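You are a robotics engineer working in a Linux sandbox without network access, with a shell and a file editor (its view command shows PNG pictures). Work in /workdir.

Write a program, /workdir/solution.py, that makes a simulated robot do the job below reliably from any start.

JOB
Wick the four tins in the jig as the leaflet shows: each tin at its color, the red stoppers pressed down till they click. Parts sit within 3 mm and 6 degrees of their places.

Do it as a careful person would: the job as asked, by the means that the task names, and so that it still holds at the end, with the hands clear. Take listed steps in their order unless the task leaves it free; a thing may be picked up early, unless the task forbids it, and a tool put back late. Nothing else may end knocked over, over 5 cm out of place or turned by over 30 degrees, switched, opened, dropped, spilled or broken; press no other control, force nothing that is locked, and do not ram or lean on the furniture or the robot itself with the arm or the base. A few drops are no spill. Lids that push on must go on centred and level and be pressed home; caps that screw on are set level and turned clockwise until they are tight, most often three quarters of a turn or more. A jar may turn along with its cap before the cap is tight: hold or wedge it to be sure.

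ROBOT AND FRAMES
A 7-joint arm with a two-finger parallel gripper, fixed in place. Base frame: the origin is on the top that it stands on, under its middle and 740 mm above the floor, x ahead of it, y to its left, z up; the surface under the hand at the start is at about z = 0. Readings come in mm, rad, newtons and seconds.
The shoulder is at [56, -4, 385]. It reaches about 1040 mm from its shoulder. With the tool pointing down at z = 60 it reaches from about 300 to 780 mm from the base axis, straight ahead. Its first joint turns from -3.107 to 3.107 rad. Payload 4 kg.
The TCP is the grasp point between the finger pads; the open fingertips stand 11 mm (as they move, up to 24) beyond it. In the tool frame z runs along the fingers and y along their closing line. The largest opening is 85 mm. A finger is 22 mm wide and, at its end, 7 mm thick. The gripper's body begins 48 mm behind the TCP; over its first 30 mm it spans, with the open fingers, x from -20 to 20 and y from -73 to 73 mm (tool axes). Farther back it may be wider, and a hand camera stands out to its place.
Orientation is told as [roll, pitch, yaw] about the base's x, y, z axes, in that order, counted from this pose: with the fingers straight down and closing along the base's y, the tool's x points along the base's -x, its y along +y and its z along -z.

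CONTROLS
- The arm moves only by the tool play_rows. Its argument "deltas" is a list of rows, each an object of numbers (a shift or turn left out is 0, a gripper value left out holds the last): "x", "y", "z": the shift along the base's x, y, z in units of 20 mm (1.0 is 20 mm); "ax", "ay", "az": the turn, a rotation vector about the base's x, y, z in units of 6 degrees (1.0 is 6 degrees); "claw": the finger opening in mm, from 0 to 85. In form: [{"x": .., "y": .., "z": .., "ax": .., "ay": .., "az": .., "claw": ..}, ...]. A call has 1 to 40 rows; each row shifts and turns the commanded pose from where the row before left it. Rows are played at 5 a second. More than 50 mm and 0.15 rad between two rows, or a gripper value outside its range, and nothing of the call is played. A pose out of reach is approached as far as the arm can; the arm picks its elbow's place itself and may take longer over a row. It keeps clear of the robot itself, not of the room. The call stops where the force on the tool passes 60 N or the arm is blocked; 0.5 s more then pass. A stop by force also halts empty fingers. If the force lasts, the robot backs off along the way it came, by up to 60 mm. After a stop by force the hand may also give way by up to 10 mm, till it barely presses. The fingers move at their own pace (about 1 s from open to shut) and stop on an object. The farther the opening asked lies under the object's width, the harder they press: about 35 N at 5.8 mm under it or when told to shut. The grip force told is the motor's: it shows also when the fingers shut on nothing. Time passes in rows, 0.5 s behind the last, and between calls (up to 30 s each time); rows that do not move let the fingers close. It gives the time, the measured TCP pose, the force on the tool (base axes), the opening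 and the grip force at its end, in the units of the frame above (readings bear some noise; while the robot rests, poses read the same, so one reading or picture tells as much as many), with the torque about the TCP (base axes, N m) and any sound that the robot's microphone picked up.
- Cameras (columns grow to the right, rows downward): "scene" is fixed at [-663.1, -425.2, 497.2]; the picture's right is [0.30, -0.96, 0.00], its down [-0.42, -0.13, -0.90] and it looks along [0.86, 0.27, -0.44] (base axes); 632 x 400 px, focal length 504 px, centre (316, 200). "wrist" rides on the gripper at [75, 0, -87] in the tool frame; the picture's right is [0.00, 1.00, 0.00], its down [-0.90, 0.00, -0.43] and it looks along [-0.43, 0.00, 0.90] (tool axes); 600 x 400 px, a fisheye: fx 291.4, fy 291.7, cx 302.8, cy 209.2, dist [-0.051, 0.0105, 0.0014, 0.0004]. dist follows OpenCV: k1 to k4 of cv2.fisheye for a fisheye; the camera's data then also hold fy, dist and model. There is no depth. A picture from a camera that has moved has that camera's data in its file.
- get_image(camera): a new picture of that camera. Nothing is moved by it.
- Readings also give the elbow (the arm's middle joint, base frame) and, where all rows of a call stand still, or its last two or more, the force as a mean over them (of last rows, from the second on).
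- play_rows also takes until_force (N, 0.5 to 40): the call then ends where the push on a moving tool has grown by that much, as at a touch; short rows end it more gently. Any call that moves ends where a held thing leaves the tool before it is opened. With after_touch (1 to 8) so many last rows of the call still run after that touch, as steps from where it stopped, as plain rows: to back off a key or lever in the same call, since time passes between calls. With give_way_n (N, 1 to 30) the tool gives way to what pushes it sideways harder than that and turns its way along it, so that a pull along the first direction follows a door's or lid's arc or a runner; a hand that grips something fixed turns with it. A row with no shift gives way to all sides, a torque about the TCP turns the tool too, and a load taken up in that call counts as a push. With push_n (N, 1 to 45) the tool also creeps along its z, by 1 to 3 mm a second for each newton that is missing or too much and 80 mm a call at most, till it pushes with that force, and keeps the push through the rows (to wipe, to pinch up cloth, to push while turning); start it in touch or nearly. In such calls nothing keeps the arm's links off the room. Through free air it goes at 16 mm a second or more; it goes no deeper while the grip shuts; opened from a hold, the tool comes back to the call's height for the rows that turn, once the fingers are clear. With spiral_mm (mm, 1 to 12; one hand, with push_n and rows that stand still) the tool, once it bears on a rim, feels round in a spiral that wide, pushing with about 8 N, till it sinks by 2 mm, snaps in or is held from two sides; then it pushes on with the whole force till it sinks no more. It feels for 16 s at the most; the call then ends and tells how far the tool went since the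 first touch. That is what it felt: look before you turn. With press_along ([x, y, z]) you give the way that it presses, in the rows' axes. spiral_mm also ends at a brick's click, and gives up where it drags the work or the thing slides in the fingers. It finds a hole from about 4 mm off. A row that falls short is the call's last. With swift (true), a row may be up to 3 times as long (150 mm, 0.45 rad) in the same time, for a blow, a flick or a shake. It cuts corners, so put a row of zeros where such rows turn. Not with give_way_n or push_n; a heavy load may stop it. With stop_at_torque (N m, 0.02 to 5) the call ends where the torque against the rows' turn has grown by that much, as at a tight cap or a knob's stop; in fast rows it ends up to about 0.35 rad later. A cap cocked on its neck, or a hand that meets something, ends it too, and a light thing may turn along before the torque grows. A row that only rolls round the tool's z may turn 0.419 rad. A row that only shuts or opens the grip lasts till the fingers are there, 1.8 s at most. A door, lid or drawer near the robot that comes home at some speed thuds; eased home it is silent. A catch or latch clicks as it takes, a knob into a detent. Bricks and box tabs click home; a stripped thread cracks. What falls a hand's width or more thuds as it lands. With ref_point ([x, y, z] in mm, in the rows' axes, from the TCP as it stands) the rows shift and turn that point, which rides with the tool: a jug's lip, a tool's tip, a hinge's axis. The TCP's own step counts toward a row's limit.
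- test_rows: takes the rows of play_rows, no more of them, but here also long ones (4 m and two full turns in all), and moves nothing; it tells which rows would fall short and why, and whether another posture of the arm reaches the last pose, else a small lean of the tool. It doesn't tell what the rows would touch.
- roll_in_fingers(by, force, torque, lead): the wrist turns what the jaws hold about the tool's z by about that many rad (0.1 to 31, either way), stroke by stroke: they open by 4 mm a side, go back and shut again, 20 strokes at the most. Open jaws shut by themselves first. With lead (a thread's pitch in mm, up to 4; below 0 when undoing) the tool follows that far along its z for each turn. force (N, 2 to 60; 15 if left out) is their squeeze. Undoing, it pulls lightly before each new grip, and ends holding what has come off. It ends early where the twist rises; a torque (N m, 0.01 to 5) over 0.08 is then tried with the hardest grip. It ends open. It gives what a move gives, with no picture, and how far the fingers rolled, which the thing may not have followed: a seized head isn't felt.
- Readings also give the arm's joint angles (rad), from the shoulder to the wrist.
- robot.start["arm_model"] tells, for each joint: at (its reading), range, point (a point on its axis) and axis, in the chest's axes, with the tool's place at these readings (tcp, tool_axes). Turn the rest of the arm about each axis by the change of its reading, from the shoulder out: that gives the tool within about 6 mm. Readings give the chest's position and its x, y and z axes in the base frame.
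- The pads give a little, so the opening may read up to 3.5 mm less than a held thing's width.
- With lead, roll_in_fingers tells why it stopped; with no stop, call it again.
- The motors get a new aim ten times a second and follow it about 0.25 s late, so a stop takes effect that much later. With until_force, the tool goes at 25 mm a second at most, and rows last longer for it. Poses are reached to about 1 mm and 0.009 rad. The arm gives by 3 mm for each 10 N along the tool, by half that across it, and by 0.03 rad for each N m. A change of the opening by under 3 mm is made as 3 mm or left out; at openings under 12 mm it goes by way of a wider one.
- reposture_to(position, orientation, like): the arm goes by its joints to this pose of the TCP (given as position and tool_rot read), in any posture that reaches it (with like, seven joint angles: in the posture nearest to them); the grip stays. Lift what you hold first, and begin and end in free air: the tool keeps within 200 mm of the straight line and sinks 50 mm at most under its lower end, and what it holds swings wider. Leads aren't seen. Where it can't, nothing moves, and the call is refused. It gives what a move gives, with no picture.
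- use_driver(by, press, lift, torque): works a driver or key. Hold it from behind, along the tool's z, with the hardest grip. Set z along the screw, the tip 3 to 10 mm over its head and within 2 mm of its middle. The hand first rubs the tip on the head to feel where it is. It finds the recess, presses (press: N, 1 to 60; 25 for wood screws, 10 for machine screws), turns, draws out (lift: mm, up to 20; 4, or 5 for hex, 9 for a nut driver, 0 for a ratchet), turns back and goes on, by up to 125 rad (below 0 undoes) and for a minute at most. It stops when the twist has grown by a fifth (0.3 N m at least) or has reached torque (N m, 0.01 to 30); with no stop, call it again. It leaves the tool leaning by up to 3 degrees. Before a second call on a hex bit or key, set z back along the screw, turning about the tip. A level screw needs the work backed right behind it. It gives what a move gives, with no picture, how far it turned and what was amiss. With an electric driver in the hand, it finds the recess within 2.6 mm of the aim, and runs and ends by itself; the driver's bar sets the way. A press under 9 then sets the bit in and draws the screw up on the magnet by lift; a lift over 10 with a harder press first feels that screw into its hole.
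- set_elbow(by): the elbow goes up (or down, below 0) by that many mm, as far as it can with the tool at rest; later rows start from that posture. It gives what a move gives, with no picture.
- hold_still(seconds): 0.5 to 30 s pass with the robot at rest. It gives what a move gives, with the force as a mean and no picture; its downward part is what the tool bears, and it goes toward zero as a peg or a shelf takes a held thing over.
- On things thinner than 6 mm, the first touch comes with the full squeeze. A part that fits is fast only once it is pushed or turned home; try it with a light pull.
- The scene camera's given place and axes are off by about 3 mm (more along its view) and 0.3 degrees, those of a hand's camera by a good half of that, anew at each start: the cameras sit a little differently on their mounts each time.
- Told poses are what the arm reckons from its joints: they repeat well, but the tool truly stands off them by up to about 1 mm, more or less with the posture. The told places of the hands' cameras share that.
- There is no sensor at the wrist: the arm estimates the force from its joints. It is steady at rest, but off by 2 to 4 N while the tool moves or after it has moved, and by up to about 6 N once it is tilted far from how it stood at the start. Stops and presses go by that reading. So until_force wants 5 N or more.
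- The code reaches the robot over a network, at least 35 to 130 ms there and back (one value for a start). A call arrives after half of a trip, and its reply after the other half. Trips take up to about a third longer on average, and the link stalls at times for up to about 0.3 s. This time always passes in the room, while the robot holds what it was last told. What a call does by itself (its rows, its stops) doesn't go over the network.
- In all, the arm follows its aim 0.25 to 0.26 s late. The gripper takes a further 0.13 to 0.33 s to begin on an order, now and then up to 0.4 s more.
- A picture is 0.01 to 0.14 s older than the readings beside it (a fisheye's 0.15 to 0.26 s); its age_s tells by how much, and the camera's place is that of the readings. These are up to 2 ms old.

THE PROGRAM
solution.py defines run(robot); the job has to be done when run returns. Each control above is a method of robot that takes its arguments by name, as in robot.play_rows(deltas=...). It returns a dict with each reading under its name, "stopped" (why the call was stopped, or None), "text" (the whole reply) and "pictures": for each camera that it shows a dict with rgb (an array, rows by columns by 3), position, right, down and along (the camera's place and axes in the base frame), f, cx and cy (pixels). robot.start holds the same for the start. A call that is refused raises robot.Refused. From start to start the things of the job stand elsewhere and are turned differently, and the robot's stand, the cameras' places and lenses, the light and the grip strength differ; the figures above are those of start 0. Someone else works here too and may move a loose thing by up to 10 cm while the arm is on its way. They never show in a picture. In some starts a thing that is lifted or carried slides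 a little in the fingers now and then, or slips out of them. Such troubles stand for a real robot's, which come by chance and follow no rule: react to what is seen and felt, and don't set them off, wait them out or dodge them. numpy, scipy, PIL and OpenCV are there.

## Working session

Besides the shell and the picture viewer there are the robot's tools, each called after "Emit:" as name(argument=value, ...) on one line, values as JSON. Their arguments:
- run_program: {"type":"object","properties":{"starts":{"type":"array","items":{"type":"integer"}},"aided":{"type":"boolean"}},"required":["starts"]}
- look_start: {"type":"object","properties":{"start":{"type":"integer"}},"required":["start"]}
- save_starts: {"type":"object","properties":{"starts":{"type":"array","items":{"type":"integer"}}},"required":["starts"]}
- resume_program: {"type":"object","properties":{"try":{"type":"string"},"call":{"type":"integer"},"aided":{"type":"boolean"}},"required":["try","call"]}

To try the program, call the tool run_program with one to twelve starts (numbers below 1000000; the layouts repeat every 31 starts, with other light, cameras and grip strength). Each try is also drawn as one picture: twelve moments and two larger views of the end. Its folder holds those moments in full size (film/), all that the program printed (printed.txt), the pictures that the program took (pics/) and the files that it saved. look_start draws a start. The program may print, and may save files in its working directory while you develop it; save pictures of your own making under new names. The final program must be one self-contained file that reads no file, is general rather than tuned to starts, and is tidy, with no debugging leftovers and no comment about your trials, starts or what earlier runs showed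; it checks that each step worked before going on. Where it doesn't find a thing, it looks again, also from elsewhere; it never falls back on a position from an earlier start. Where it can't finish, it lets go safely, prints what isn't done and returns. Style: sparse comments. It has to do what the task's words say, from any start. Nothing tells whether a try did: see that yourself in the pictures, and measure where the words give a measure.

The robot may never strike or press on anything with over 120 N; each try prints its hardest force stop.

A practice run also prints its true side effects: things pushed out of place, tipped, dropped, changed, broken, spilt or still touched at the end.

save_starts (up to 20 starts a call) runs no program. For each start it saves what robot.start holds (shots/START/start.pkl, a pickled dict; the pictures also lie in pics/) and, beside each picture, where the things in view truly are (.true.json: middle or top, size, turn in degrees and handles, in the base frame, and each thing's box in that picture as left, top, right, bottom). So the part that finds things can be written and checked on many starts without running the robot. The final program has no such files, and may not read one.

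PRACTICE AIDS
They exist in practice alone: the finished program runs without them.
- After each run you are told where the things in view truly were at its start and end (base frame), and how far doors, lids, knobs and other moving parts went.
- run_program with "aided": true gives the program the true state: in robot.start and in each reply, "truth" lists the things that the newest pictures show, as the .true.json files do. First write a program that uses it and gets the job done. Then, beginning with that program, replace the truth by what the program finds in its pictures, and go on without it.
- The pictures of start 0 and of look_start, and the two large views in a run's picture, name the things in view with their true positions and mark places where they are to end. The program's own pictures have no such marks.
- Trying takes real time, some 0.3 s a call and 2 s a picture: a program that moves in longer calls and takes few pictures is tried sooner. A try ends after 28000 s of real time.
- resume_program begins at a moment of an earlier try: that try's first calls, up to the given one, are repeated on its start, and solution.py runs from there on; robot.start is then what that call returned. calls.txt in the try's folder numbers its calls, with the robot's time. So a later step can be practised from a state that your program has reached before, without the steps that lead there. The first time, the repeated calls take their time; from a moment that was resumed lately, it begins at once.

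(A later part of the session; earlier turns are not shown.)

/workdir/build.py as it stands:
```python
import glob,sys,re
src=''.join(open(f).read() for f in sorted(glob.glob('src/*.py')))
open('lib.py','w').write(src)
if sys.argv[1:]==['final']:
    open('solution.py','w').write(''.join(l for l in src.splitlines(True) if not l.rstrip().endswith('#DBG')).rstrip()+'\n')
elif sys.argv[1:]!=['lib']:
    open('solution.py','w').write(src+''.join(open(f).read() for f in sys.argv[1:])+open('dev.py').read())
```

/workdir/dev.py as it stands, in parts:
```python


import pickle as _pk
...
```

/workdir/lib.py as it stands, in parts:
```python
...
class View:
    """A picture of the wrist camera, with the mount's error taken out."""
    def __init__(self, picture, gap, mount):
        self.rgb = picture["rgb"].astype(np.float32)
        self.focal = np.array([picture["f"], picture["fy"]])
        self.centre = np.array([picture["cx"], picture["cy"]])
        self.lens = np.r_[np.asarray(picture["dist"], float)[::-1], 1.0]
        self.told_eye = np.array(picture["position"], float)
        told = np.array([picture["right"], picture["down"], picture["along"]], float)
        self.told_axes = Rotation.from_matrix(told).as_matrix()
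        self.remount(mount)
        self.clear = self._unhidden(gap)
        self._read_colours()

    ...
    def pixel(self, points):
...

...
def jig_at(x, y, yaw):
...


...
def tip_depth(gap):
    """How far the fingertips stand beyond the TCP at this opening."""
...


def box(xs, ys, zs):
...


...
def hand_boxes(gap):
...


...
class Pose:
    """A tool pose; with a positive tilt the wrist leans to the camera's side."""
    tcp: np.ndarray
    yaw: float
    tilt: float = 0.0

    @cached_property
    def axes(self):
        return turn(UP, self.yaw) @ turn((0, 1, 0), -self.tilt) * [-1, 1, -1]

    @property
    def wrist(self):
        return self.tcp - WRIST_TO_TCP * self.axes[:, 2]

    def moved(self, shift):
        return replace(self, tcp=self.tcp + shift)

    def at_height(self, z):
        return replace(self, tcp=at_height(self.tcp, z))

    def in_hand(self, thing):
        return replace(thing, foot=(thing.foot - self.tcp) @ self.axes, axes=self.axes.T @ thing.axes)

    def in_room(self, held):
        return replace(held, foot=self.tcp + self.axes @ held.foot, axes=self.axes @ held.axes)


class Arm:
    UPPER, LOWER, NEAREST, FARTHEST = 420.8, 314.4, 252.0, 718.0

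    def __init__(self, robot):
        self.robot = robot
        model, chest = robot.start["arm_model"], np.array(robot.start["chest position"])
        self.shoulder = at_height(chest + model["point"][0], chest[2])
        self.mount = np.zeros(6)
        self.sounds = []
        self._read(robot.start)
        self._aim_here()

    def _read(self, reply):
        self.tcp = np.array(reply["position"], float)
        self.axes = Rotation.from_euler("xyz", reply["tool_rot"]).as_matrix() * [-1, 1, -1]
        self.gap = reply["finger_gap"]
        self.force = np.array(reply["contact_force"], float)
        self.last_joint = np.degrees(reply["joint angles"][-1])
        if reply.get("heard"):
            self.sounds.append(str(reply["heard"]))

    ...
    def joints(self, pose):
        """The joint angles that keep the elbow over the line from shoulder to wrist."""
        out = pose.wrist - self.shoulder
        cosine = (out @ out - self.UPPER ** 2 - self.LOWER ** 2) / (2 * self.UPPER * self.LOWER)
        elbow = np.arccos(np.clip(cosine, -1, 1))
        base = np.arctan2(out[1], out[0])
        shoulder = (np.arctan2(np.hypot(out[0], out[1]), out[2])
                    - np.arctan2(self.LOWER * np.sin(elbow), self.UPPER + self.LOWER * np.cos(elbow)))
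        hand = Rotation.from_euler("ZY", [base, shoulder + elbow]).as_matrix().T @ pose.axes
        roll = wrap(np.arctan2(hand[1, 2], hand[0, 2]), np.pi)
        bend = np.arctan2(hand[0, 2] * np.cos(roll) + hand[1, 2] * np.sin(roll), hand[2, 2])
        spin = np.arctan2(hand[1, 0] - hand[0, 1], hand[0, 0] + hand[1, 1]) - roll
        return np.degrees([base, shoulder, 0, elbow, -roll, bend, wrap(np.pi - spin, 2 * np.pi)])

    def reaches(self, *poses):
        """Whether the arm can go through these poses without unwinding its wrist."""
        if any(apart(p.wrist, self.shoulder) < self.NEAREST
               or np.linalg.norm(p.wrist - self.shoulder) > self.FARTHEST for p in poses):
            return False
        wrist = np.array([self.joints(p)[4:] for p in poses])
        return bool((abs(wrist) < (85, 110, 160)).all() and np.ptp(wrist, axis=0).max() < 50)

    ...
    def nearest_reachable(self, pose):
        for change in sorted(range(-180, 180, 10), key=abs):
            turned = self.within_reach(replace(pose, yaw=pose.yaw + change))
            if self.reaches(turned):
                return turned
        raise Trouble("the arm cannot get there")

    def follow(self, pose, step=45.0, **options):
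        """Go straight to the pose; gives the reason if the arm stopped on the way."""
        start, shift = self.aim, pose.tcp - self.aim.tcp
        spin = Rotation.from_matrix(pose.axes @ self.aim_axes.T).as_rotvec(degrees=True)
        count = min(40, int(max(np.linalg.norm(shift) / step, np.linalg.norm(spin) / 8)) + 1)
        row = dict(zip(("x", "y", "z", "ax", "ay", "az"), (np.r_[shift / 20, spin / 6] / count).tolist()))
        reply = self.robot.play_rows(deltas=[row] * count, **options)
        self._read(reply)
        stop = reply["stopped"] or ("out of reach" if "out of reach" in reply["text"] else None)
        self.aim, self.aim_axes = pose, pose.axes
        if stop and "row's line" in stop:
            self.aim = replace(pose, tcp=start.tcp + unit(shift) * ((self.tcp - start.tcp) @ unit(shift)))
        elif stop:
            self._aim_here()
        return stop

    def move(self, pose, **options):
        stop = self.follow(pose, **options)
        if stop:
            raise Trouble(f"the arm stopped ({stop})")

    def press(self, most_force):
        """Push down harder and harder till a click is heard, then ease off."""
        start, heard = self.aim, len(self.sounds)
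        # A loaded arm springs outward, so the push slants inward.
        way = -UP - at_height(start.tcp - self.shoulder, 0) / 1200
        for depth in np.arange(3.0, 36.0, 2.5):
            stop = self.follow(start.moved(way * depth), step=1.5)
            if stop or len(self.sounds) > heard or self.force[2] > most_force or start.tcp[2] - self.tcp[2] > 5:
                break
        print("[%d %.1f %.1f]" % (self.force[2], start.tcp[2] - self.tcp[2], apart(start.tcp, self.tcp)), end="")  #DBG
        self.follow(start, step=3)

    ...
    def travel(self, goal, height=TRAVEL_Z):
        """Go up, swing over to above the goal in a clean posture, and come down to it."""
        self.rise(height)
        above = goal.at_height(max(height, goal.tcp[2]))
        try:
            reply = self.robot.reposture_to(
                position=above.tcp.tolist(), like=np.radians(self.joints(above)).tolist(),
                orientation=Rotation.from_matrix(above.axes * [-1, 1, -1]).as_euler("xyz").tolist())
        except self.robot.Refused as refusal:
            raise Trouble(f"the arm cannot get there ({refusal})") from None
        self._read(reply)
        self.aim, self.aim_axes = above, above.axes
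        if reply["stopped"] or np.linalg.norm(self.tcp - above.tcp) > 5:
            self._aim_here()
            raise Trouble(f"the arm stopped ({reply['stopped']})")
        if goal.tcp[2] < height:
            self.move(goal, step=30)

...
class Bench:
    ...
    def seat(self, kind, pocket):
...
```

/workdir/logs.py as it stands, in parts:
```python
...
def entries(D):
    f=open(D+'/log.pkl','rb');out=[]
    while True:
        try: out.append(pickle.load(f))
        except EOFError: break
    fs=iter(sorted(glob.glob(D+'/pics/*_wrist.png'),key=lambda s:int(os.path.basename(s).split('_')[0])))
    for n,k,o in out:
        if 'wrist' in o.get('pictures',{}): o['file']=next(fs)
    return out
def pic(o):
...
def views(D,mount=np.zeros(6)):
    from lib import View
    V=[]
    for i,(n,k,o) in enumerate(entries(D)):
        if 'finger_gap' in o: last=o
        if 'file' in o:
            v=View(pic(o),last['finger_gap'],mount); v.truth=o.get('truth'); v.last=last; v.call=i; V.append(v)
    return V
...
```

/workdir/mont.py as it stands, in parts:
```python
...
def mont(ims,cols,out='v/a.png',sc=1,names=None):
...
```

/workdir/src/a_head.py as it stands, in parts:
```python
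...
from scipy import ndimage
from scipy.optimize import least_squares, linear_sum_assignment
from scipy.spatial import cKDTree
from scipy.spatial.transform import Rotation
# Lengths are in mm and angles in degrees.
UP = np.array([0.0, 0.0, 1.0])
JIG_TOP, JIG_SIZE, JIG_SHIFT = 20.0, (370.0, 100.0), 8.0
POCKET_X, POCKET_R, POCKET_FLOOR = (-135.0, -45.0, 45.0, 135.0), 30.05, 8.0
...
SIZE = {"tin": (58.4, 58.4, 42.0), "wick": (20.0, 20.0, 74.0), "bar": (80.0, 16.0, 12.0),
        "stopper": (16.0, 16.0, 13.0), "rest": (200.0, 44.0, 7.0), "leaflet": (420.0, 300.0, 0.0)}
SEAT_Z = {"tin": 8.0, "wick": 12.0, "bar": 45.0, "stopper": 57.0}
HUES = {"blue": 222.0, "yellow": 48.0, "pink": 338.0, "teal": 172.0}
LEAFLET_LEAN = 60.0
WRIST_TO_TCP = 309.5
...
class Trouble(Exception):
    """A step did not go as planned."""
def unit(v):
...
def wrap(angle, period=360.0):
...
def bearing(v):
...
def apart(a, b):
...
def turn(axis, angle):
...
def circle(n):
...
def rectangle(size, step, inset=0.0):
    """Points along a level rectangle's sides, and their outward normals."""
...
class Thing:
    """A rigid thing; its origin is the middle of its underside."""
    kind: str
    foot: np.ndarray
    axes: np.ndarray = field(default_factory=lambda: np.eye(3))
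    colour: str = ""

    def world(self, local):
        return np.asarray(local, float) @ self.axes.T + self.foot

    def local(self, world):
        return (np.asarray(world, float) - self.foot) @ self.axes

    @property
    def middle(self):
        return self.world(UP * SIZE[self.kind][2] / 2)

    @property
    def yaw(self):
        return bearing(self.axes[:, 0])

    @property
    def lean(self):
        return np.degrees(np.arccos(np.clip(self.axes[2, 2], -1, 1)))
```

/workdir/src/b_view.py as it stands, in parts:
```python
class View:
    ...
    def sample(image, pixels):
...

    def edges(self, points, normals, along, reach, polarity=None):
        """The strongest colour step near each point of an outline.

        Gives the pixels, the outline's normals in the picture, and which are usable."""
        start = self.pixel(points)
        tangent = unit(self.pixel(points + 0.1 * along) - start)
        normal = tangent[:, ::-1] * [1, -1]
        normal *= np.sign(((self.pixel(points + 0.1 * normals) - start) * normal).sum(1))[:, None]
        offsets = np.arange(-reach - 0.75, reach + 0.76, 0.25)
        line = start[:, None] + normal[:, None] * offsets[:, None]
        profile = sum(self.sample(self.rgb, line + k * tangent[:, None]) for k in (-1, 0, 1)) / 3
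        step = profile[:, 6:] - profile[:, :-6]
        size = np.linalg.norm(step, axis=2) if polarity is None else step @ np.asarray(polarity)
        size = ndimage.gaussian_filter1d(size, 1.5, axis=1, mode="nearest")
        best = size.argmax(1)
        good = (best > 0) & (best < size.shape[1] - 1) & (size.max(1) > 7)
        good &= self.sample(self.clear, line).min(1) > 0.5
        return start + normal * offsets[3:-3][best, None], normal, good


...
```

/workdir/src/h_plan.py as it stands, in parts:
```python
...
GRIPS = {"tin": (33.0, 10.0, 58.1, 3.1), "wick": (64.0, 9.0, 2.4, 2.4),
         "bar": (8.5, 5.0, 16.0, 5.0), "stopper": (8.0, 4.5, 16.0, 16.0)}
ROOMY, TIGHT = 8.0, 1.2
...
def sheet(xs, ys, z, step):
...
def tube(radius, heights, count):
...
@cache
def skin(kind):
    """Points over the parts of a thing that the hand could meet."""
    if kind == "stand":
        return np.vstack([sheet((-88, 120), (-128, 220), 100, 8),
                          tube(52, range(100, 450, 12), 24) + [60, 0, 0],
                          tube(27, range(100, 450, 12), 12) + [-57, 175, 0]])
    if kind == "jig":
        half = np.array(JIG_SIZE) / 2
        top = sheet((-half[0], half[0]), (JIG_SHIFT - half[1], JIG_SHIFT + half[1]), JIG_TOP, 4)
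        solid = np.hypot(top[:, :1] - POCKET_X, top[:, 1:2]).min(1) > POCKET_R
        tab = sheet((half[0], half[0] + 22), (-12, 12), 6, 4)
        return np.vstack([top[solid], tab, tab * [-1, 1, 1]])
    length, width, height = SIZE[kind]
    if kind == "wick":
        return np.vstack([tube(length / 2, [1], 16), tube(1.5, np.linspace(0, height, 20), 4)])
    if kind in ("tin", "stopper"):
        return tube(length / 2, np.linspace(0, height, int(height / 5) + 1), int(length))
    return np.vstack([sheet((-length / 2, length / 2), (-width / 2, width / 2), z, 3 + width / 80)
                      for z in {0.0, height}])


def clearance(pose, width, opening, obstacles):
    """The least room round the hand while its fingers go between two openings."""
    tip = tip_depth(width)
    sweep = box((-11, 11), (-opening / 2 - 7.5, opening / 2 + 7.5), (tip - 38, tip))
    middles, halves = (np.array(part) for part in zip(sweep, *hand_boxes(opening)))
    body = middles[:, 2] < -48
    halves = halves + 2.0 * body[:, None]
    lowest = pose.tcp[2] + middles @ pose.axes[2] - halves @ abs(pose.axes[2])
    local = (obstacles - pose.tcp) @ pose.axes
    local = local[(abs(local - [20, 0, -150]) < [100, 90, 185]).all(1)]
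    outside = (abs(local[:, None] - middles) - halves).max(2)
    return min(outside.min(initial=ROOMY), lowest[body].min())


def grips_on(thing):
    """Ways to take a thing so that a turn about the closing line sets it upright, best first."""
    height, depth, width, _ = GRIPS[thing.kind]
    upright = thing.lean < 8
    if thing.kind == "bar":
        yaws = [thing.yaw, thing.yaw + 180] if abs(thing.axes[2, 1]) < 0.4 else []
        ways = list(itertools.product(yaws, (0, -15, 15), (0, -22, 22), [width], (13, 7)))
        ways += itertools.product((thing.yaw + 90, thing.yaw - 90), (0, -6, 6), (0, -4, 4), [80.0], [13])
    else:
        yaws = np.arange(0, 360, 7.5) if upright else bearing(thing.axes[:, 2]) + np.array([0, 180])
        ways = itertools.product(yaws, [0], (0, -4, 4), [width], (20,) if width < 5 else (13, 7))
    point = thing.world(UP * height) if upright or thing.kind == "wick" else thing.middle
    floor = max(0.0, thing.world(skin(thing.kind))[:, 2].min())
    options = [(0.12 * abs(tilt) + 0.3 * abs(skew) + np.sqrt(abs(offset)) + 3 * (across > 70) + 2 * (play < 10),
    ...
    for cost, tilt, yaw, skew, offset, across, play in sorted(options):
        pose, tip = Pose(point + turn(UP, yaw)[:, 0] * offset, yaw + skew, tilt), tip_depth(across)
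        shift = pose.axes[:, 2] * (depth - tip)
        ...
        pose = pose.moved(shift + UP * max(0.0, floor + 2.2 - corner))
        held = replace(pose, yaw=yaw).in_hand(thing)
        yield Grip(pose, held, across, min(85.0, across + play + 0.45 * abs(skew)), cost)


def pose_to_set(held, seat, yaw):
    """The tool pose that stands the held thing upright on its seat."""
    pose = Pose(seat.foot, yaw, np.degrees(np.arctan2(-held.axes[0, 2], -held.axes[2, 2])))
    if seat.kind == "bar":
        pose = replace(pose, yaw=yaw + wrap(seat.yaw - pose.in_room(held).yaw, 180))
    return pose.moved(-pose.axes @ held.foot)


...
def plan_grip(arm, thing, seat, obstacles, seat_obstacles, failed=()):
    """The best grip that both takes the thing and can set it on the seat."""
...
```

```bash
cd /workdir && cat > x1.py <<'E'
from logs import *
E=[e for e in entries('runs/011_start12') if e[0] in('reposture_to','play_rows')]
i=next(i for i,e in enumerate(E) if 'blocked' in e[2]['text'])
a=np.array(E[i-1][2]['joint angles']);b=np.array(E[i][1]['like']);c=np.array(E[i][2]['joint angles'])
print(((c-a)/(b-a)).round(2),np.degrees(b-a).round())
E
python3 x1.py
cat > src/g_arm.py <<'E'
@dataclass(eq=False)
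class Pose:
    tcp: np.ndarray
    axes: np.ndarray

    @classmethod
    def of(cls, tcp, yaw, tilt):
        """With a positive tilt the wrist leans to the camera's side."""
        return cls(tcp, turn(UP, yaw) @ turn(LEFT, -tilt) * [-1, 1, -1])

    @property
    def yaw(self):
        return bearing(self.axes[:, 1]) - 90

    @property
    def tilt(self):
        return np.degrees(np.arctan2(-self.axes[2, 0], -self.axes[2, 2]))

    @property
    def wrist(self):
        return self.tcp - WRIST_TO_TCP * self.axes[:, 2]

    def moved(self, shift):
        return Pose(self.tcp + shift, self.axes)

    def turned(self, angle):
        return Pose(self.tcp, turn(UP, angle) @ self.axes)

    def at_height(self, z):
        return Pose(at_height(self.tcp, z), self.axes)

    def in_hand(self, thing):
        return replace(thing, foot=(thing.foot - self.tcp) @ self.axes, axes=self.axes.T @ thing.axes)

    def in_room(self, held):
        return replace(held, foot=self.tcp + self.axes @ held.foot, axes=self.axes @ held.axes)


class Arm:
    UPPER, LOWER, NEAREST, FARTHEST = 420.8, 314.4, 252.0, 718.0

    def __init__(self, robot):
        self.robot = robot
        model, chest = robot.start["arm_model"], np.array(robot.start["chest position"])
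        self.shoulder = at_height(chest + model["point"][0], chest[2])
        self.mount = np.zeros(6)
        self.sounds = []
        self._read(robot.start)
        self.aim = self.pose

    def _read(self, reply):
        axes = Rotation.from_euler("xyz", reply["tool_rot"]).as_matrix() * [-1, 1, -1]
        self.pose = Pose(np.array(reply["position"], float), axes)
        self.gap = reply["finger_gap"]
        self.push = reply["contact_force"][2]
        self.last_joint = np.degrees(reply["joint angles"][-1])
        if reply.get("heard"):
            self.sounds.append(str(reply["heard"]))

    def joints(self, pose):
        """The joint angles that keep the elbow over the line from shoulder to wrist."""
        out = pose.wrist - self.shoulder
        cosine = (out @ out - self.UPPER ** 2 - self.LOWER ** 2) / (2 * self.UPPER * self.LOWER)
        elbow = np.arccos(np.clip(cosine, -1, 1))
        base = np.arctan2(out[1], out[0])
        shoulder = (np.arctan2(np.hypot(out[0], out[1]), out[2])
                    - np.arctan2(self.LOWER * np.sin(elbow), self.UPPER + self.LOWER * np.cos(elbow)))
        hand = Rotation.from_euler("ZY", [base, shoulder + elbow]).as_matrix().T @ pose.axes
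        roll = wrap(np.arctan2(hand[1, 2], hand[0, 2]), np.pi)
        bend = np.arctan2(hand[0, 2] * np.cos(roll) + hand[1, 2] * np.sin(roll), hand[2, 2])
        spin = np.arctan2(hand[1, 0] - hand[0, 1], hand[0, 0] + hand[1, 1]) - roll
        return np.degrees([base, shoulder, 0, elbow, -roll, bend, wrap(np.pi - spin, 2 * np.pi)])

    def pose_at(self, joints):
        base, shoulder, _, elbow, roll, bend, spin = joints
        upper = turn(UP, base) @ turn(LEFT, shoulder)
        lower = upper @ turn(LEFT, elbow)
        axes = lower @ turn(UP, -roll) @ turn(LEFT, bend) @ turn(UP, 180 - spin)
        return Pose(self.shoulder + (self.UPPER * upper + self.LOWER * lower + WRIST_TO_TCP * axes)[:, 2], axes)

    def reaches(self, *poses):
        """Whether the arm can go through these poses without unwinding its wrist."""
        if any(apart(p.wrist, self.shoulder) < self.NEAREST
               or np.linalg.norm(p.wrist - self.shoulder) > self.FARTHEST for p in poses):
            return False
        wrist = np.array([self.joints(p)[4:] for p in poses])
        return bool((abs(wrist) < (85, 110, 160)).all() and np.ptp(wrist, axis=0).max() < 50)

    def within_reach(self, pose):
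        out = pose.wrist - self.shoulder
        radius = np.hypot(out[0], out[1])
        allowed = np.clip(radius, self.NEAREST + 1, np.sqrt(self.FARTHEST ** 2 - out[2] ** 2) - 1)
        return pose.moved(at_height(out, 0) * (allowed / radius - 1))

    def nearest_reachable(self, pose):
        for change in sorted(range(-180, 180, 10), key=abs):
            turned = self.within_reach(pose.turned(change))
            if self.reaches(turned):
                return turned
        raise Trouble("the arm cannot get there")

    def follow(self, pose, step=30.0, **options):
        """Go straight to the pose; gives the reason if the arm stopped on the way."""
        start, shift = self.aim.tcp, pose.tcp - self.aim.tcp
        spin = Rotation.from_matrix(pose.axes @ self.aim.axes.T).as_rotvec(degrees=True)
        count = min(40, int(max(np.linalg.norm(shift) / step, np.linalg.norm(spin) / 8)) + 1)
        row = dict(zip(("x", "y", "z", "ax", "ay", "az"), (np.r_[shift / 20, spin / 6] / count).tolist()))
        reply = self.robot.play_rows(deltas=[row] * count, **options)
        self._read(reply)
        stop = reply["stopped"] or ("out of reach" if "out of reach" in reply["text"] else None)
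        if stop and "row's line" in stop:
            self.aim = Pose(start + unit(shift) * ((self.pose.tcp - start) @ unit(shift)), pose.axes)
        else:
            self.aim = self.pose if stop else pose
        return stop

    def move(self, pose, **options):
        stop = self.follow(pose, **options)
        if stop:
            raise Trouble(f"the arm stopped ({stop})")

    def rise(self, z):
        """Go straight up; where the robot's own body is in the way, go round it."""
        if self.aim.tcp[2] < z - 1:
            stop = self.follow(self.within_reach(self.aim.at_height(z)))
            if stop == "out of reach":
                self.follow(self.aim.moved(20 * unit(at_height(self.aim.tcp - self.shoulder, 0))))
                stop = self.follow(self.within_reach(self.aim.at_height(z)))
            if stop:
                raise Trouble(f"the arm stopped ({stop})")

    def swing(self, pose):
        try:
            reply = self.robot.reposture_to(
                position=pose.tcp.tolist(), like=np.radians(self.joints(pose)).tolist(),
                orientation=Rotation.from_matrix(pose.axes * [-1, 1, -1]).as_euler("xyz").tolist())
        except self.robot.Refused as refusal:
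            raise Trouble(f"the arm cannot get there ({refusal})") from None
        self._read(reply)
        self.aim = pose
        if reply["stopped"] or np.linalg.norm(self.pose.tcp - pose.tcp) > 5:
            self.aim = self.pose
            raise Trouble(f"the arm stopped ({reply['stopped']})")

    def press(self, most_force):
        """Push down harder and harder till a click is heard, then ease off."""
        start, heard = self.aim, len(self.sounds)
        # A loaded arm springs outward, so the push slants inward.
        way = -UP - at_height(start.tcp - self.shoulder, 0) / 1200
        for depth in np.arange(3.0, 36.0, 2.5):
            stop = self.follow(start.moved(way * depth), step=1.5)
            sunk = start.tcp[2] - self.pose.tcp[2]
            if stop or len(self.sounds) > heard or self.push > most_force or sunk > 5:
                break
        self.follow(start, step=3)

    def set_claw(self, opening):
        self._read(self.robot.play_rows(deltas=[{"claw": float(opening)}]))

    def look(self):
        self._read(self.robot.hold_still(seconds=0.5))
        return View(self.robot.get_image(camera="wrist")["pictures"]["wrist"], self.gap, self.mount)


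E
python3 - <<'E'
p='/workdir/src/a_head.py'; s=open(p).read()
s=s.replace("UP = np.array([0.0, 0.0, 1.0])","AHEAD, LEFT, UP = np.eye(3)")
open(p,'w').write(s)
p='/workdir/src/h_plan.py'; s=open(p).read()
a=s.index('@cache'); b=s.index('def grips_on')
s=s[:a]+'''@cache
def skin(kind):
    """Points over the parts of a thing that the hand could meet."""
    if kind == "stand":
        edge = rectangle((208, 348), 8)[0] + [16, 46, 0]
        return np.vstack([sheet((-88, 120), (-128, 220), 100, 12), *(edge + UP * z for z in range(10, 101, 15)),
                          tube(62, range(100, 450, 12), 32) + [60, 0, 0],
                          tube(37, range(100, 450, 12), 16) + [-57, 175, 0]])
    if kind == "jig":
        half = np.array(JIG_SIZE) / 2
        top = sheet((-half[0], half[0]), (JIG_SHIFT - half[1], JIG_SHIFT + half[1]), JIG_TOP, 4)
        solid = np.hypot(top[:, :1] - POCKET_X, top[:, 1:2]).min(1) > POCKET_R
        tab = sheet((half[0], half[0] + 22), (-12, 12), 6, 4)
        return np.vstack([top[solid], tab, tab * [-1, 1, 1]])
    length, width, height = SIZE[kind]
    if kind == "wick":
        return np.vstack([tube(length / 2, [1], 16), tube(1.5, np.linspace(0, height, 20), 4)])
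    if kind in ("tin", "stopper"):
        return tube(length / 2, np.linspace(0, height, int(height / 5) + 1), int(length))
    face = sheet((-length / 2, length / 2), (-width / 2, width / 2), 0, 3 + width / 80)
    if kind == "leaflet":
        sides, down = face[abs(face[:, 0]) > length / 2 - 1], turn(AHEAD, LEAFLET_LEAN) @ -UP
        return np.vstack([face, *(sides + down * depth for depth in range(12, 260, 12))])
    return np.vstack([face, face + UP * height])


def clearance(pose, width, opening, obstacles, held=None, enough=ROOMY):
    """The least room round the hand while its fingers go between two openings."""
    tip = tip_depth(width)
    boxes = [box((-11, 11), (-opening / 2 - 7.5, opening / 2 + 7.5), (tip - 38, tip)), *hand_boxes(opening)]
    if held:
        points = held.world(skin(held.kind))
        boxes.append(box(*zip(points.min(0), points.max(0))))
    middles, halves = map(np.array, zip(*boxes))
    body = middles[:, 2] < -48
    halves = halves + 2.0 * body[:, None]
    lowest = pose.tcp[2] + middles @ pose.axes[2] - halves @ abs(pose.axes[2])
    local = (obstacles - pose.tcp) @ pose.axes
    near = (local > (middles - halves).min(0) - enough) & (local < (middles + halves).max(0) + enough)
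    outside = (abs(local[near.all(1), None] - middles) - halves).max(2)
    return min(outside.min(initial=enough), lowest[body].min())


'''+s[b:]
s=s.replace("pose, tip = Pose(point + turn","pose, tip = Pose.of(point + turn").replace("replace(pose, yaw=yaw).in_hand(thing)","pose.turned(-skew).in_hand(thing)")
s=s.replace("pose = Pose(seat.foot, yaw,","pose = Pose.of(seat.foot, yaw,").replace("replace(pose, yaw=yaw + wrap(seat.yaw - pose.in_room(held).yaw, 180))","pose.turned(wrap(seat.yaw - pose.in_room(held).yaw, 180))")
open(p,'w').write(s)
E
cat > data.py <<'E'
from logs import *; from lib import *
RUNS=['009_start1','009_start5']+['011_start%d'%s for s in (0,2,3,4,7,8,10,12,17,22)]
def thing_of(t):
    k=t['name'].split()[-1]
    if k not in SIZE or k=='leaflet': return None
    th=Thing(k,np.array([*t['centre'][:2],t['centre'][2]-np.ceil(SIZE[k][2]/2)]),turn(UP,t['yaw']),t['name'].split()[0] if k=='tin' else ''); th.t=t; return th
def things(truth): return [t for t in map(thing_of,truth or []) if t]
class Run:
    def __init__(s,D):
        s.D=D; s.E=E=entries('runs/'+D); s.start=E[0][2]; s.groups=[]; s.Refused=KeyError
        for n,k,o in E:
            if 'finger_gap' in o: last=o
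            if n=='tag':
                if k['tag'][0]=='cal': s.jig=jig_at(*k['tag'][1][:2],k['tag'][2]); s.mount=k['tag'][3]
                s.groups.append((k['tag'],[]))
            elif 'file' in o and s.groups: s.groups[-1][1].append((o,last))
    def get(s,name,kind=None):
        for tag,G in s.groups:
            if tag[0]==name and (kind is None or tag[1]==kind) and G:
                V=[]
                for o,last in G:
                    v=View(pic(o),last['finger_gap'],s.mount); v.truth=things(o.get('truth')); v.gap=last['finger_gap']
                    v.pose=Pose(np.array(last['position']),Rotation.from_euler('xyz',last['tool_rot']).as_matrix()*[-1,1,-1]); V.append(v)
                yield tag,V
    def tour(s):
        V=next(s.get('tour'))[1]
        return V,list({tuple(t.foot):t for v in V for t in v.truth}.values())
E
cat > x_plan.py <<'E'
from data import *; import time,sys
for D in sys.argv[1:] or RUNS:
    r=Run(D); arm=Arm(r); jig=r.jig; P=[t for t in r.tour()[1] if t.kind in GRIPS]
    fixed=[jig,Thing('stand',np.zeros(3)),Thing('rest',jig.world([15,-115,0]),jig.axes),Thing('leaflet',jig.world([0,-207-75,130]),jig.axes@turn((1,0,0),-60))]
    done=[];out=[];t0=time.time()
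    for kind in GRIPS:
        for k,th in enumerate(sorted([p for p in P if p.kind==kind],key=lambda p:list(HUES).index(p.colour) if kind=='tin' else -apart(p.foot,(60,0)))):
            P.remove(th); seat=Thing(kind,jig.world([POCKET_X[k],0,SEAT_Z[kind]]),turn(UP,jig.yaw+90))
            if kind=='bar':
                ob=np.vstack([o.world(skin(o.kind)) for o in fixed+P+done]); ob2=np.vstack([o.world(skin(o.kind)) for o in fixed+P+done if apart(o.foot,seat.foot)>5])
                for st in (seat,Thing('spot',np.array([350,-250,0.]))):
                    g=plan_grip(arm,th,st,ob,ob2)
                    out.append(('NONE' if g is None else 't%d y%d o%d c%.1f'%(g.pose.tilt,g.pose.yaw,g.opening,clearance(g.pose,g.width,g.opening,ob)) if g.cost>.6 else '.'))
                    if g: break
            done.append(seat)
    print(D,round(time.time()-t0),out)
E
python3 build.py lib; python3 x_plan.py
```

```text
[0.91 0.91 0.6  0.91 0.89 0.91 0.92] [-46.  33.   0. -66. -12.  63.  26.]
009_start1 0 ['t4 y-125 o29 c8.0', '.', 't36 y-205 o85 c8.0', 't32 y-191 o85 c2.7']
009_start5 1 ['t16 y89 o29 c8.0', 't8 y-262 o29 c8.0', 't0 y-181 o85 c3.1', 't24 y-143 o29 c8.0']
011_start0 0 ['.', '.', 't4 y44 o29 c8.0', 't4 y77 o85 c6.4']
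011_start2 0 ['.', 't0 y75 o29 c8.0', 't20 y-207 o29 c8.0', 't36 y-127 o29 c8.0']
011_start3 0 ['.', '.', 't24 y-106 o29 c8.0', 't40 y-123 o35 c6.8']
011_start4 0 ['.', 't0 y-184 o23 c8.0', '.', 't36 y-183 o85 c3.6']
011_start7 0 ['.', '.', 't4 y-239 o29 c8.0', 't20 y-190 o29 c8.0']
011_start8 0 ['.', '.', 't20 y-202 o29 c8.0', 't31 y-177 o85 c8.0']
011_start10 0 ['t4 y-174 o29 c8.0', 't4 y-235 o29 c8.0', 't36 y-249 o23 c8.0', 't36 y-151 o35 c8.0']
011_start12 0 ['t20 y65 o85 c8.0', '.', '.', 't36 y-221 o29 c8.0']
011_start17 0 ['.', '.', '.', 't31 y-144 o35 c8.0']
011_start22 1 ['t4 y-242 o29 c8.0', 't8 y-179 o85 c4.5', '.', 't28 y-219 o85 c8.0']
```

```bash
cd /workdir; cat > x1.py <<'E'
from data import *; from mont import mont
ims=[]
for D in RUNS:
    r=Run(D)
    for name,kind,i in (('pre','wick',1),('pre','wick',2),('over','wick',1),('post','wick',1),('post','bar',1)):
        tag,V=list(r.get(name,kind))[i]; v=V[0]
        t=min((t for t in v.truth if t.kind==kind),key=lambda t:apart(t.foot,np.mean([u.pose.tcp for u in V],0)))
        c=v.pixel(t.middle); ims.append(cv2.getRectSubPix(bgr(v),(100,110),tuple(c)))
mont(ims,10,sc=1.7,names=[RUNS[i//5][9:] if i%5==0 else '' for i in range(len(ims))])
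E
python3 x1.py
```

```text
(no output)
```

View /workdir/v/a.png

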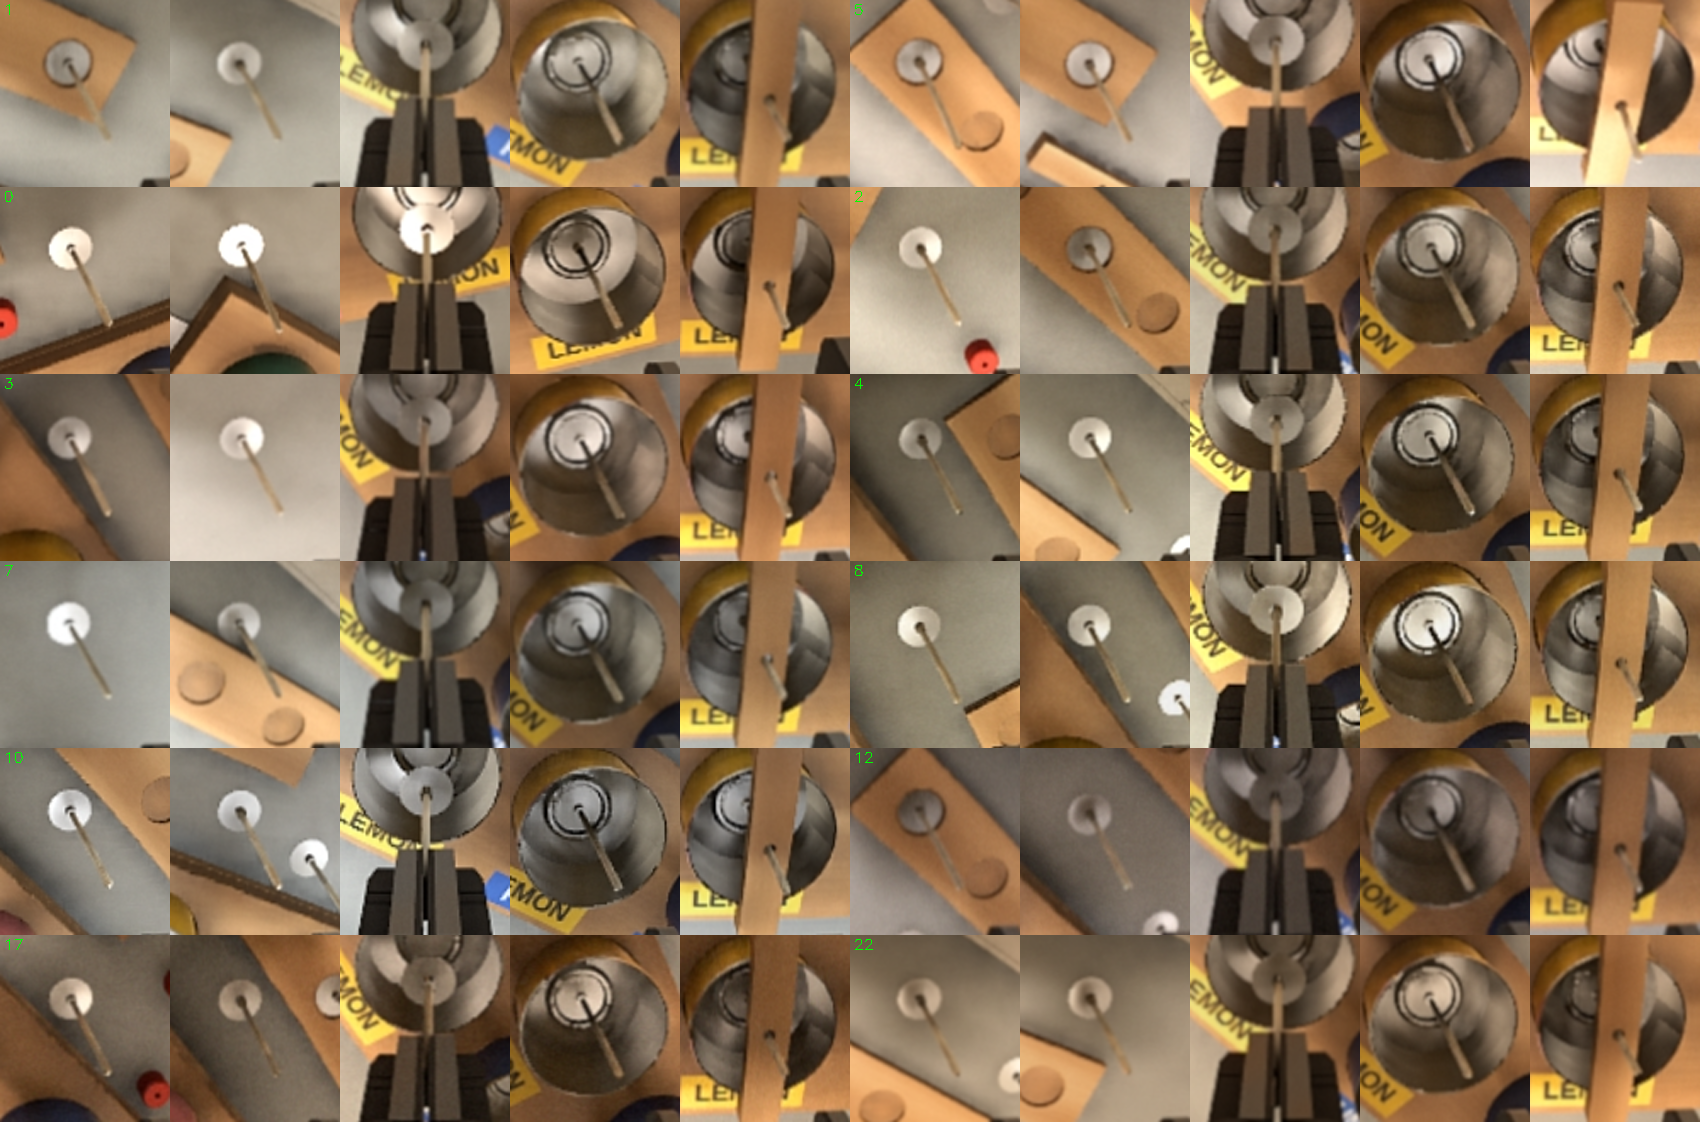

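```bash
cd /workdir && python3 - <<'E'
p='src/b_view.py'; s=open(p).read()
s=s.replace('''    def edges(self,''','''    @cached_property
    def tones(self):
        """Brightness, yellowness and redness on a scale that shade hardly changes."""
        mix = np.array([[0.33, 0.34, 0.33], [0.6, 0.6, -1.2], [0.8, -0.8, 0.0]], np.float32)
        return cv2.transform(100 * np.log(cv2.GaussianBlur(self.rgb, (0, 0), 0.7) + 25), mix)

    def _levelled(self, field, noise):
        size = np.linalg.norm(field, axis=2, keepdims=True)
        field = field / (size + noise * np.median(size[self.clear > 0]) + 0.3)
        return cv2.GaussianBlur(field, (0, 0), 0.8) * self.clear[..., None]

    @cached_property
    def borders(self):
        """The direction of colour steps, as vectors at twice their angle."""
        dx, dy = (cv2.Scharr(self.tones, -1, k, 1 - k, scale=1 / 32) for k in (1, 0))
        field = np.dstack([(dy * dy - dx * dx).sum(2), -2 * (dx * dy).sum(2)])
        return self._levelled(field / np.sqrt(np.linalg.norm(field, axis=2, keepdims=True) + 1e-6), 3)

    @cached_property
    def streaks(self):
        """The direction of thin lines, as vectors at twice their angle."""
        def shifted(image, by):
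            return cv2.warpAffine(image, np.c_[np.eye(2), by], image.shape[1::-1], borderMode=cv2.BORDER_REPLICATE)

        field = np.zeros(self.clear.shape + (2,), np.float32)
        for (x, y, _), twice in zip(circle(16), circle(8)):
            line = sum(shifted(self.tones, (k * x, k * y)) for k in (-3, -1.5, 0, 1.5, 3)) / 5
            strength = 0
            for width in (2.2, 4.2):
                a, b = (line - shifted(line, (-k * y, k * x)) for k in (-width, width))
                strength = np.maximum(strength, np.linalg.norm(a + b, axis=2) - np.linalg.norm(a - b, axis=2))
            field += strength[..., None] * twice[:2].astype(np.float32)
        return self._levelled(field, 6)

    def edges(self,''')
open(p,'w').write(s)
p='src/a_head.py'; s=open(p).read()
s=s.replace("linear_sum_assignment\n","linear_sum_assignment, minimize\n")
open(p,'w').write(s)
E
cat > src/d_match.py <<'E'
def segment(start, end, count):
    points = np.linspace(start, end, count + 2)[1:-1]
    return points, np.tile(unit(np.subtract(end, start)), (count, 1))


def ring(radius, z, count, eye=None):
    """A level circle; given an eye, only the part that faces it."""
    out = circle(count)
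    if eye is not None:
        out = out[out @ eye > radius]
    return out * radius + UP * z, np.cross(UP, out)


def outline(thing, eye):
    """Points and directions, in the thing's frame, of the edges that show from the eye."""
    length, width, height = SIZE[thing.kind]
    eye, radius = thing.local(eye), length / 2
    top, bottom = eye[2] > height, eye[2] < 0
    if thing.kind == "wick":
        parts = [ring(radius, 1.0, 24)]
    elif thing.kind in ("tin", "stopper"):
        parts = [ring(radius, height, 48, None if top else eye), ring(radius, 0, 48, None if bottom else eye)]
        if apart(eye, (0, 0)) > 2 * radius:
            spread = np.degrees(np.arccos(radius / apart(eye, (0, 0))))
            count = int(8 * height / radius * np.hypot(*unit(eye)[:2])) + 1
            sides = [turn(UP, bearing(eye) + k * spread)[:, 0] * radius for k in (-1, 1)]
            parts += [segment(side, side + UP * height, count) for side in sides]
    else:
        parts = [ring(2.3, height, 12)] if thing.kind == "bar" and top else []
        half = np.array([length, width, 0]) / 2
        for k, sign in itertools.product((0, 1), (-1, 1)):
            middle, run = sign * half * np.eye(3)[k], half * np.eye(3)[1 - k]
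            facing = sign * eye[k] > half[k]
            under = 5.0 if thing.kind == "bar" and k == 1 else 0.0
            parts += [segment(middle - run + UP * z, middle + run + UP * z, (8, 18)[k])
                      for z, shown in ((height, top), (under, bottom)) if shown or facing]
    return [np.vstack(part) for part in zip(*parts)]


def evidence(view, field, points, along):
    """How well the picture's lines follow these lines, and how much of them is in sight."""
    pixels = view.pixel(points)
    x, y = unit(view.pixel(points + 0.2 * along) - pixels).transpose(2, 0, 1)
    seen = view.sample(field, pixels)
    return (seen[..., 0] * (x * x - y * y) + seen[..., 1] * 2 * x * y).mean(1), view.sample(view.clear, pixels).mean(1)


class Match:
    """Scores poses near a thing's own by its edges in some views, from 0 (none) to about 0.7."""

    def __init__(self, thing, views, rod_from=8.0):
        self.parts = [(view, view.borders, *outline(thing, view.eye)) for view in views if rod_from < 20]
        if thing.kind == "wick":
            rod = segment(UP * rod_from, UP * SIZE["wick"][2], 24)
            self.parts += [(view, view.streaks, *rod) for view in views]

    def __call__(self, feet, axes):
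        feet = np.reshape(feet, (-1, 1, 3))
        total, sight = np.sum([evidence(view, field, feet + points @ axes.T, along @ axes.T)
                               for view, field, points, along in self.parts], axis=0)
        return total / (sight + 0.2)


def search(thing, views, reach, yaws=(0,)):
    """The best match among level shifts and turns."""
    steps = np.arange(-reach, reach + 0.1, 1.25)
    feet = thing.foot + np.array([[x, y, 0] for x in steps for y in steps])
    match = Match(thing, views)
    scores = np.array([match(feet, turn(UP, yaw) @ thing.axes) for yaw in yaws])
    k, best = np.unravel_index(scores.argmax(), scores.shape)
    return replace(thing, foot=feet[best], axes=turn(UP, yaws[k]) @ thing.axes, score=scores.max())


def refine(thing, views, shifts, spins=(), **options):
    """Climb to the best match, by shifts along and turns about the given directions."""
    def placed(x):
        spin = x[len(shifts):] @ np.reshape(spins, (-1, 3))
        axes = turn(spin, 1.5) @ thing.axes
        return thing.middle + x[:len(shifts)] @ shifts - axes[:, 2] * SIZE[thing.kind][2] / 2, axes

    match, count = Match(thing, views, **options), len(shifts) + len(spins)
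    fit = minimize(lambda x: 2e-4 * x @ x - match(*placed(x))[0], np.zeros(count), method="Nelder-Mead",
                   options={"initial_simplex": np.eye(count + 1, count, -1), "xatol": 0.05, "fatol": 1e-3})
    foot, axes = placed(fit.x)
    return replace(thing, foot=foot, axes=axes, score=match(foot, axes)[0])


E
sed -i 's/^    colour: str = ""/    colour: str = ""\n    score: float = 0.0/' src/a_head.py
cat > x_eval.py <<'E'
from data import *; import time,sys,pickle
R={}
for D in RUNS[::2]:
    r=Run(D)
    for name in ('pre','post'):
        for tag,V in r.get(name):
            kind=tag[1]; t0=time.time()
            if len(V)<2: continue
            V=V[:2]
            t=min((t for t in V[0].truth if t.kind==kind),key=lambda t:apart(t.foot,np.mean([u.pose.tcp for u in V],0)))
            g=replace(t,foot=t.foot+[3,-2,0]); g=search(g,V,7,(-6,-3,0,3,6) if kind=='bar' else (0,))
            a=refine(g,V,[AHEAD,LEFT],[UP] if kind=='bar' else [])
            b=refine(a,V,np.eye(3),np.eye(3) if kind=='bar' else [AHEAD,LEFT])
            no=search(replace(t,foot=t.foot+[22,18,0]),V,7,(0,))
            R.setdefault((name,kind),[]).append([*(a.middle-t.middle)[:2],wrap(a.yaw-t.yaw),a.score,*(b.middle-t.middle),b.lean,b.score,no.score,time.time()-t0])
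np.set_printoptions(precision=2,suppress=True,linewidth=200)
for k,v in R.items():
    v=np.array(v); print(k,len(v)); print('  mean',v.mean(0)); print('  min ',v.min(0)); print('  max ',v.max(0))
E
python3 build.py lib; time python3 x_eval.py
```

```text
('pre', 'tin') 25
  mean [ 0.09 -0.33  0.    0.66  0.04 -0.42  0.08  1.37  0.67  0.13  0.07]
  min  [-1.02 -1.    0.    0.56 -1.14 -1.35 -0.74  0.27  0.57 -0.    0.06]
  max  [1.2  0.52 0.   0.72 1.24 0.33 0.58 2.35 0.73 0.19 0.08]
('pre', 'wick') 24
  mean [-0.02 -0.29  0.    0.68  0.11 -0.23  0.72  0.4   0.69  0.09  0.48]
  min  [-0.91 -0.94  0.    0.48 -0.76 -0.94  0.01  0.17  0.49  0.05  0.44]
  max  [0.64 0.69 0.   0.75 0.69 0.91 1.72 0.97 0.76 0.17 0.52]
('pre', 'bar') 21
  mean [-0.15 -0.34 -0.01  0.74 -0.12 -0.33  0.15  0.8   0.74  0.17  0.09]
  min  [-1.21 -0.97 -0.56  0.69 -1.22 -0.94 -0.24  0.28  0.69  0.11  0.08]
  max  [0.38 0.51 0.6  0.78 0.47 0.49 1.11 2.05 0.78 0.29 0.1 ]
('pre', 'stopper') 12
  mean [ 0.2  -0.31  0.    0.78  0.07 -0.29 -0.57  3.08  0.78  0.07  0.07]
  min  [-0.29 -1.01  0.    0.75 -0.56 -0.95 -1.44  1.91  0.76  0.02  0.07]
  max  [ 0.64  0.3   0.    0.8   0.63  0.33 -0.02  4.47  0.8   0.17  0.08]
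('post', 'tin') 24
  mean [ 0.08 -0.39  0.    0.62 -0.67 -0.55 -1.25  2.82  0.65  0.12  0.07]
  min  [-1.03 -1.42  0.    0.58 -2.22 -1.48 -2.68  0.57  0.59  0.02  0.07]
  max  [ 1.12  1.11  0.    0.67  0.36  0.93 -0.07  4.67  0.69  0.22  0.08]
('post', 'wick') 24
  mean [-0.07 -0.33  0.    0.58  0.09 -0.3   1.45  0.56  0.61  0.14  0.48]
  min  [-1.07 -1.23  0.    0.5  -0.77 -1.    0.29  0.1   0.55  0.07  0.46]
  max  [0.95 0.66 0.   0.66 1.01 0.67 2.48 1.07 0.68 0.19 0.52]
('post', 'bar') 21
  mean [-0.24 -0.16 -0.17  0.57 -0.12 -0.11  0.27  1.23  0.58  0.2   0.09]
  min  [-1.89 -0.9  -0.74  0.5  -1.7  -0.77 -0.33  0.25  0.51  0.08  0.08]
  max  [0.74 0.95 0.36 0.63 0.85 0.89 0.7  2.37 0.63 0.39 0.1 ]
('post', 'stopper') 12
  mean [ 0.07 -0.16  0.    0.61  0.22 -0.16  0.68  2.68  0.62  0.15  0.07]
  min  [-0.29 -0.99  0.    0.59 -0.3  -0.92  0.07  0.64  0.59  0.06  0.07]
  max  [0.53 0.73 0.   0.64 1.01 0.65 1.68 6.48 0.66 0.25 0.08]
real	0m45.538s
user	0m50.063s
sys	0m1.260s
```

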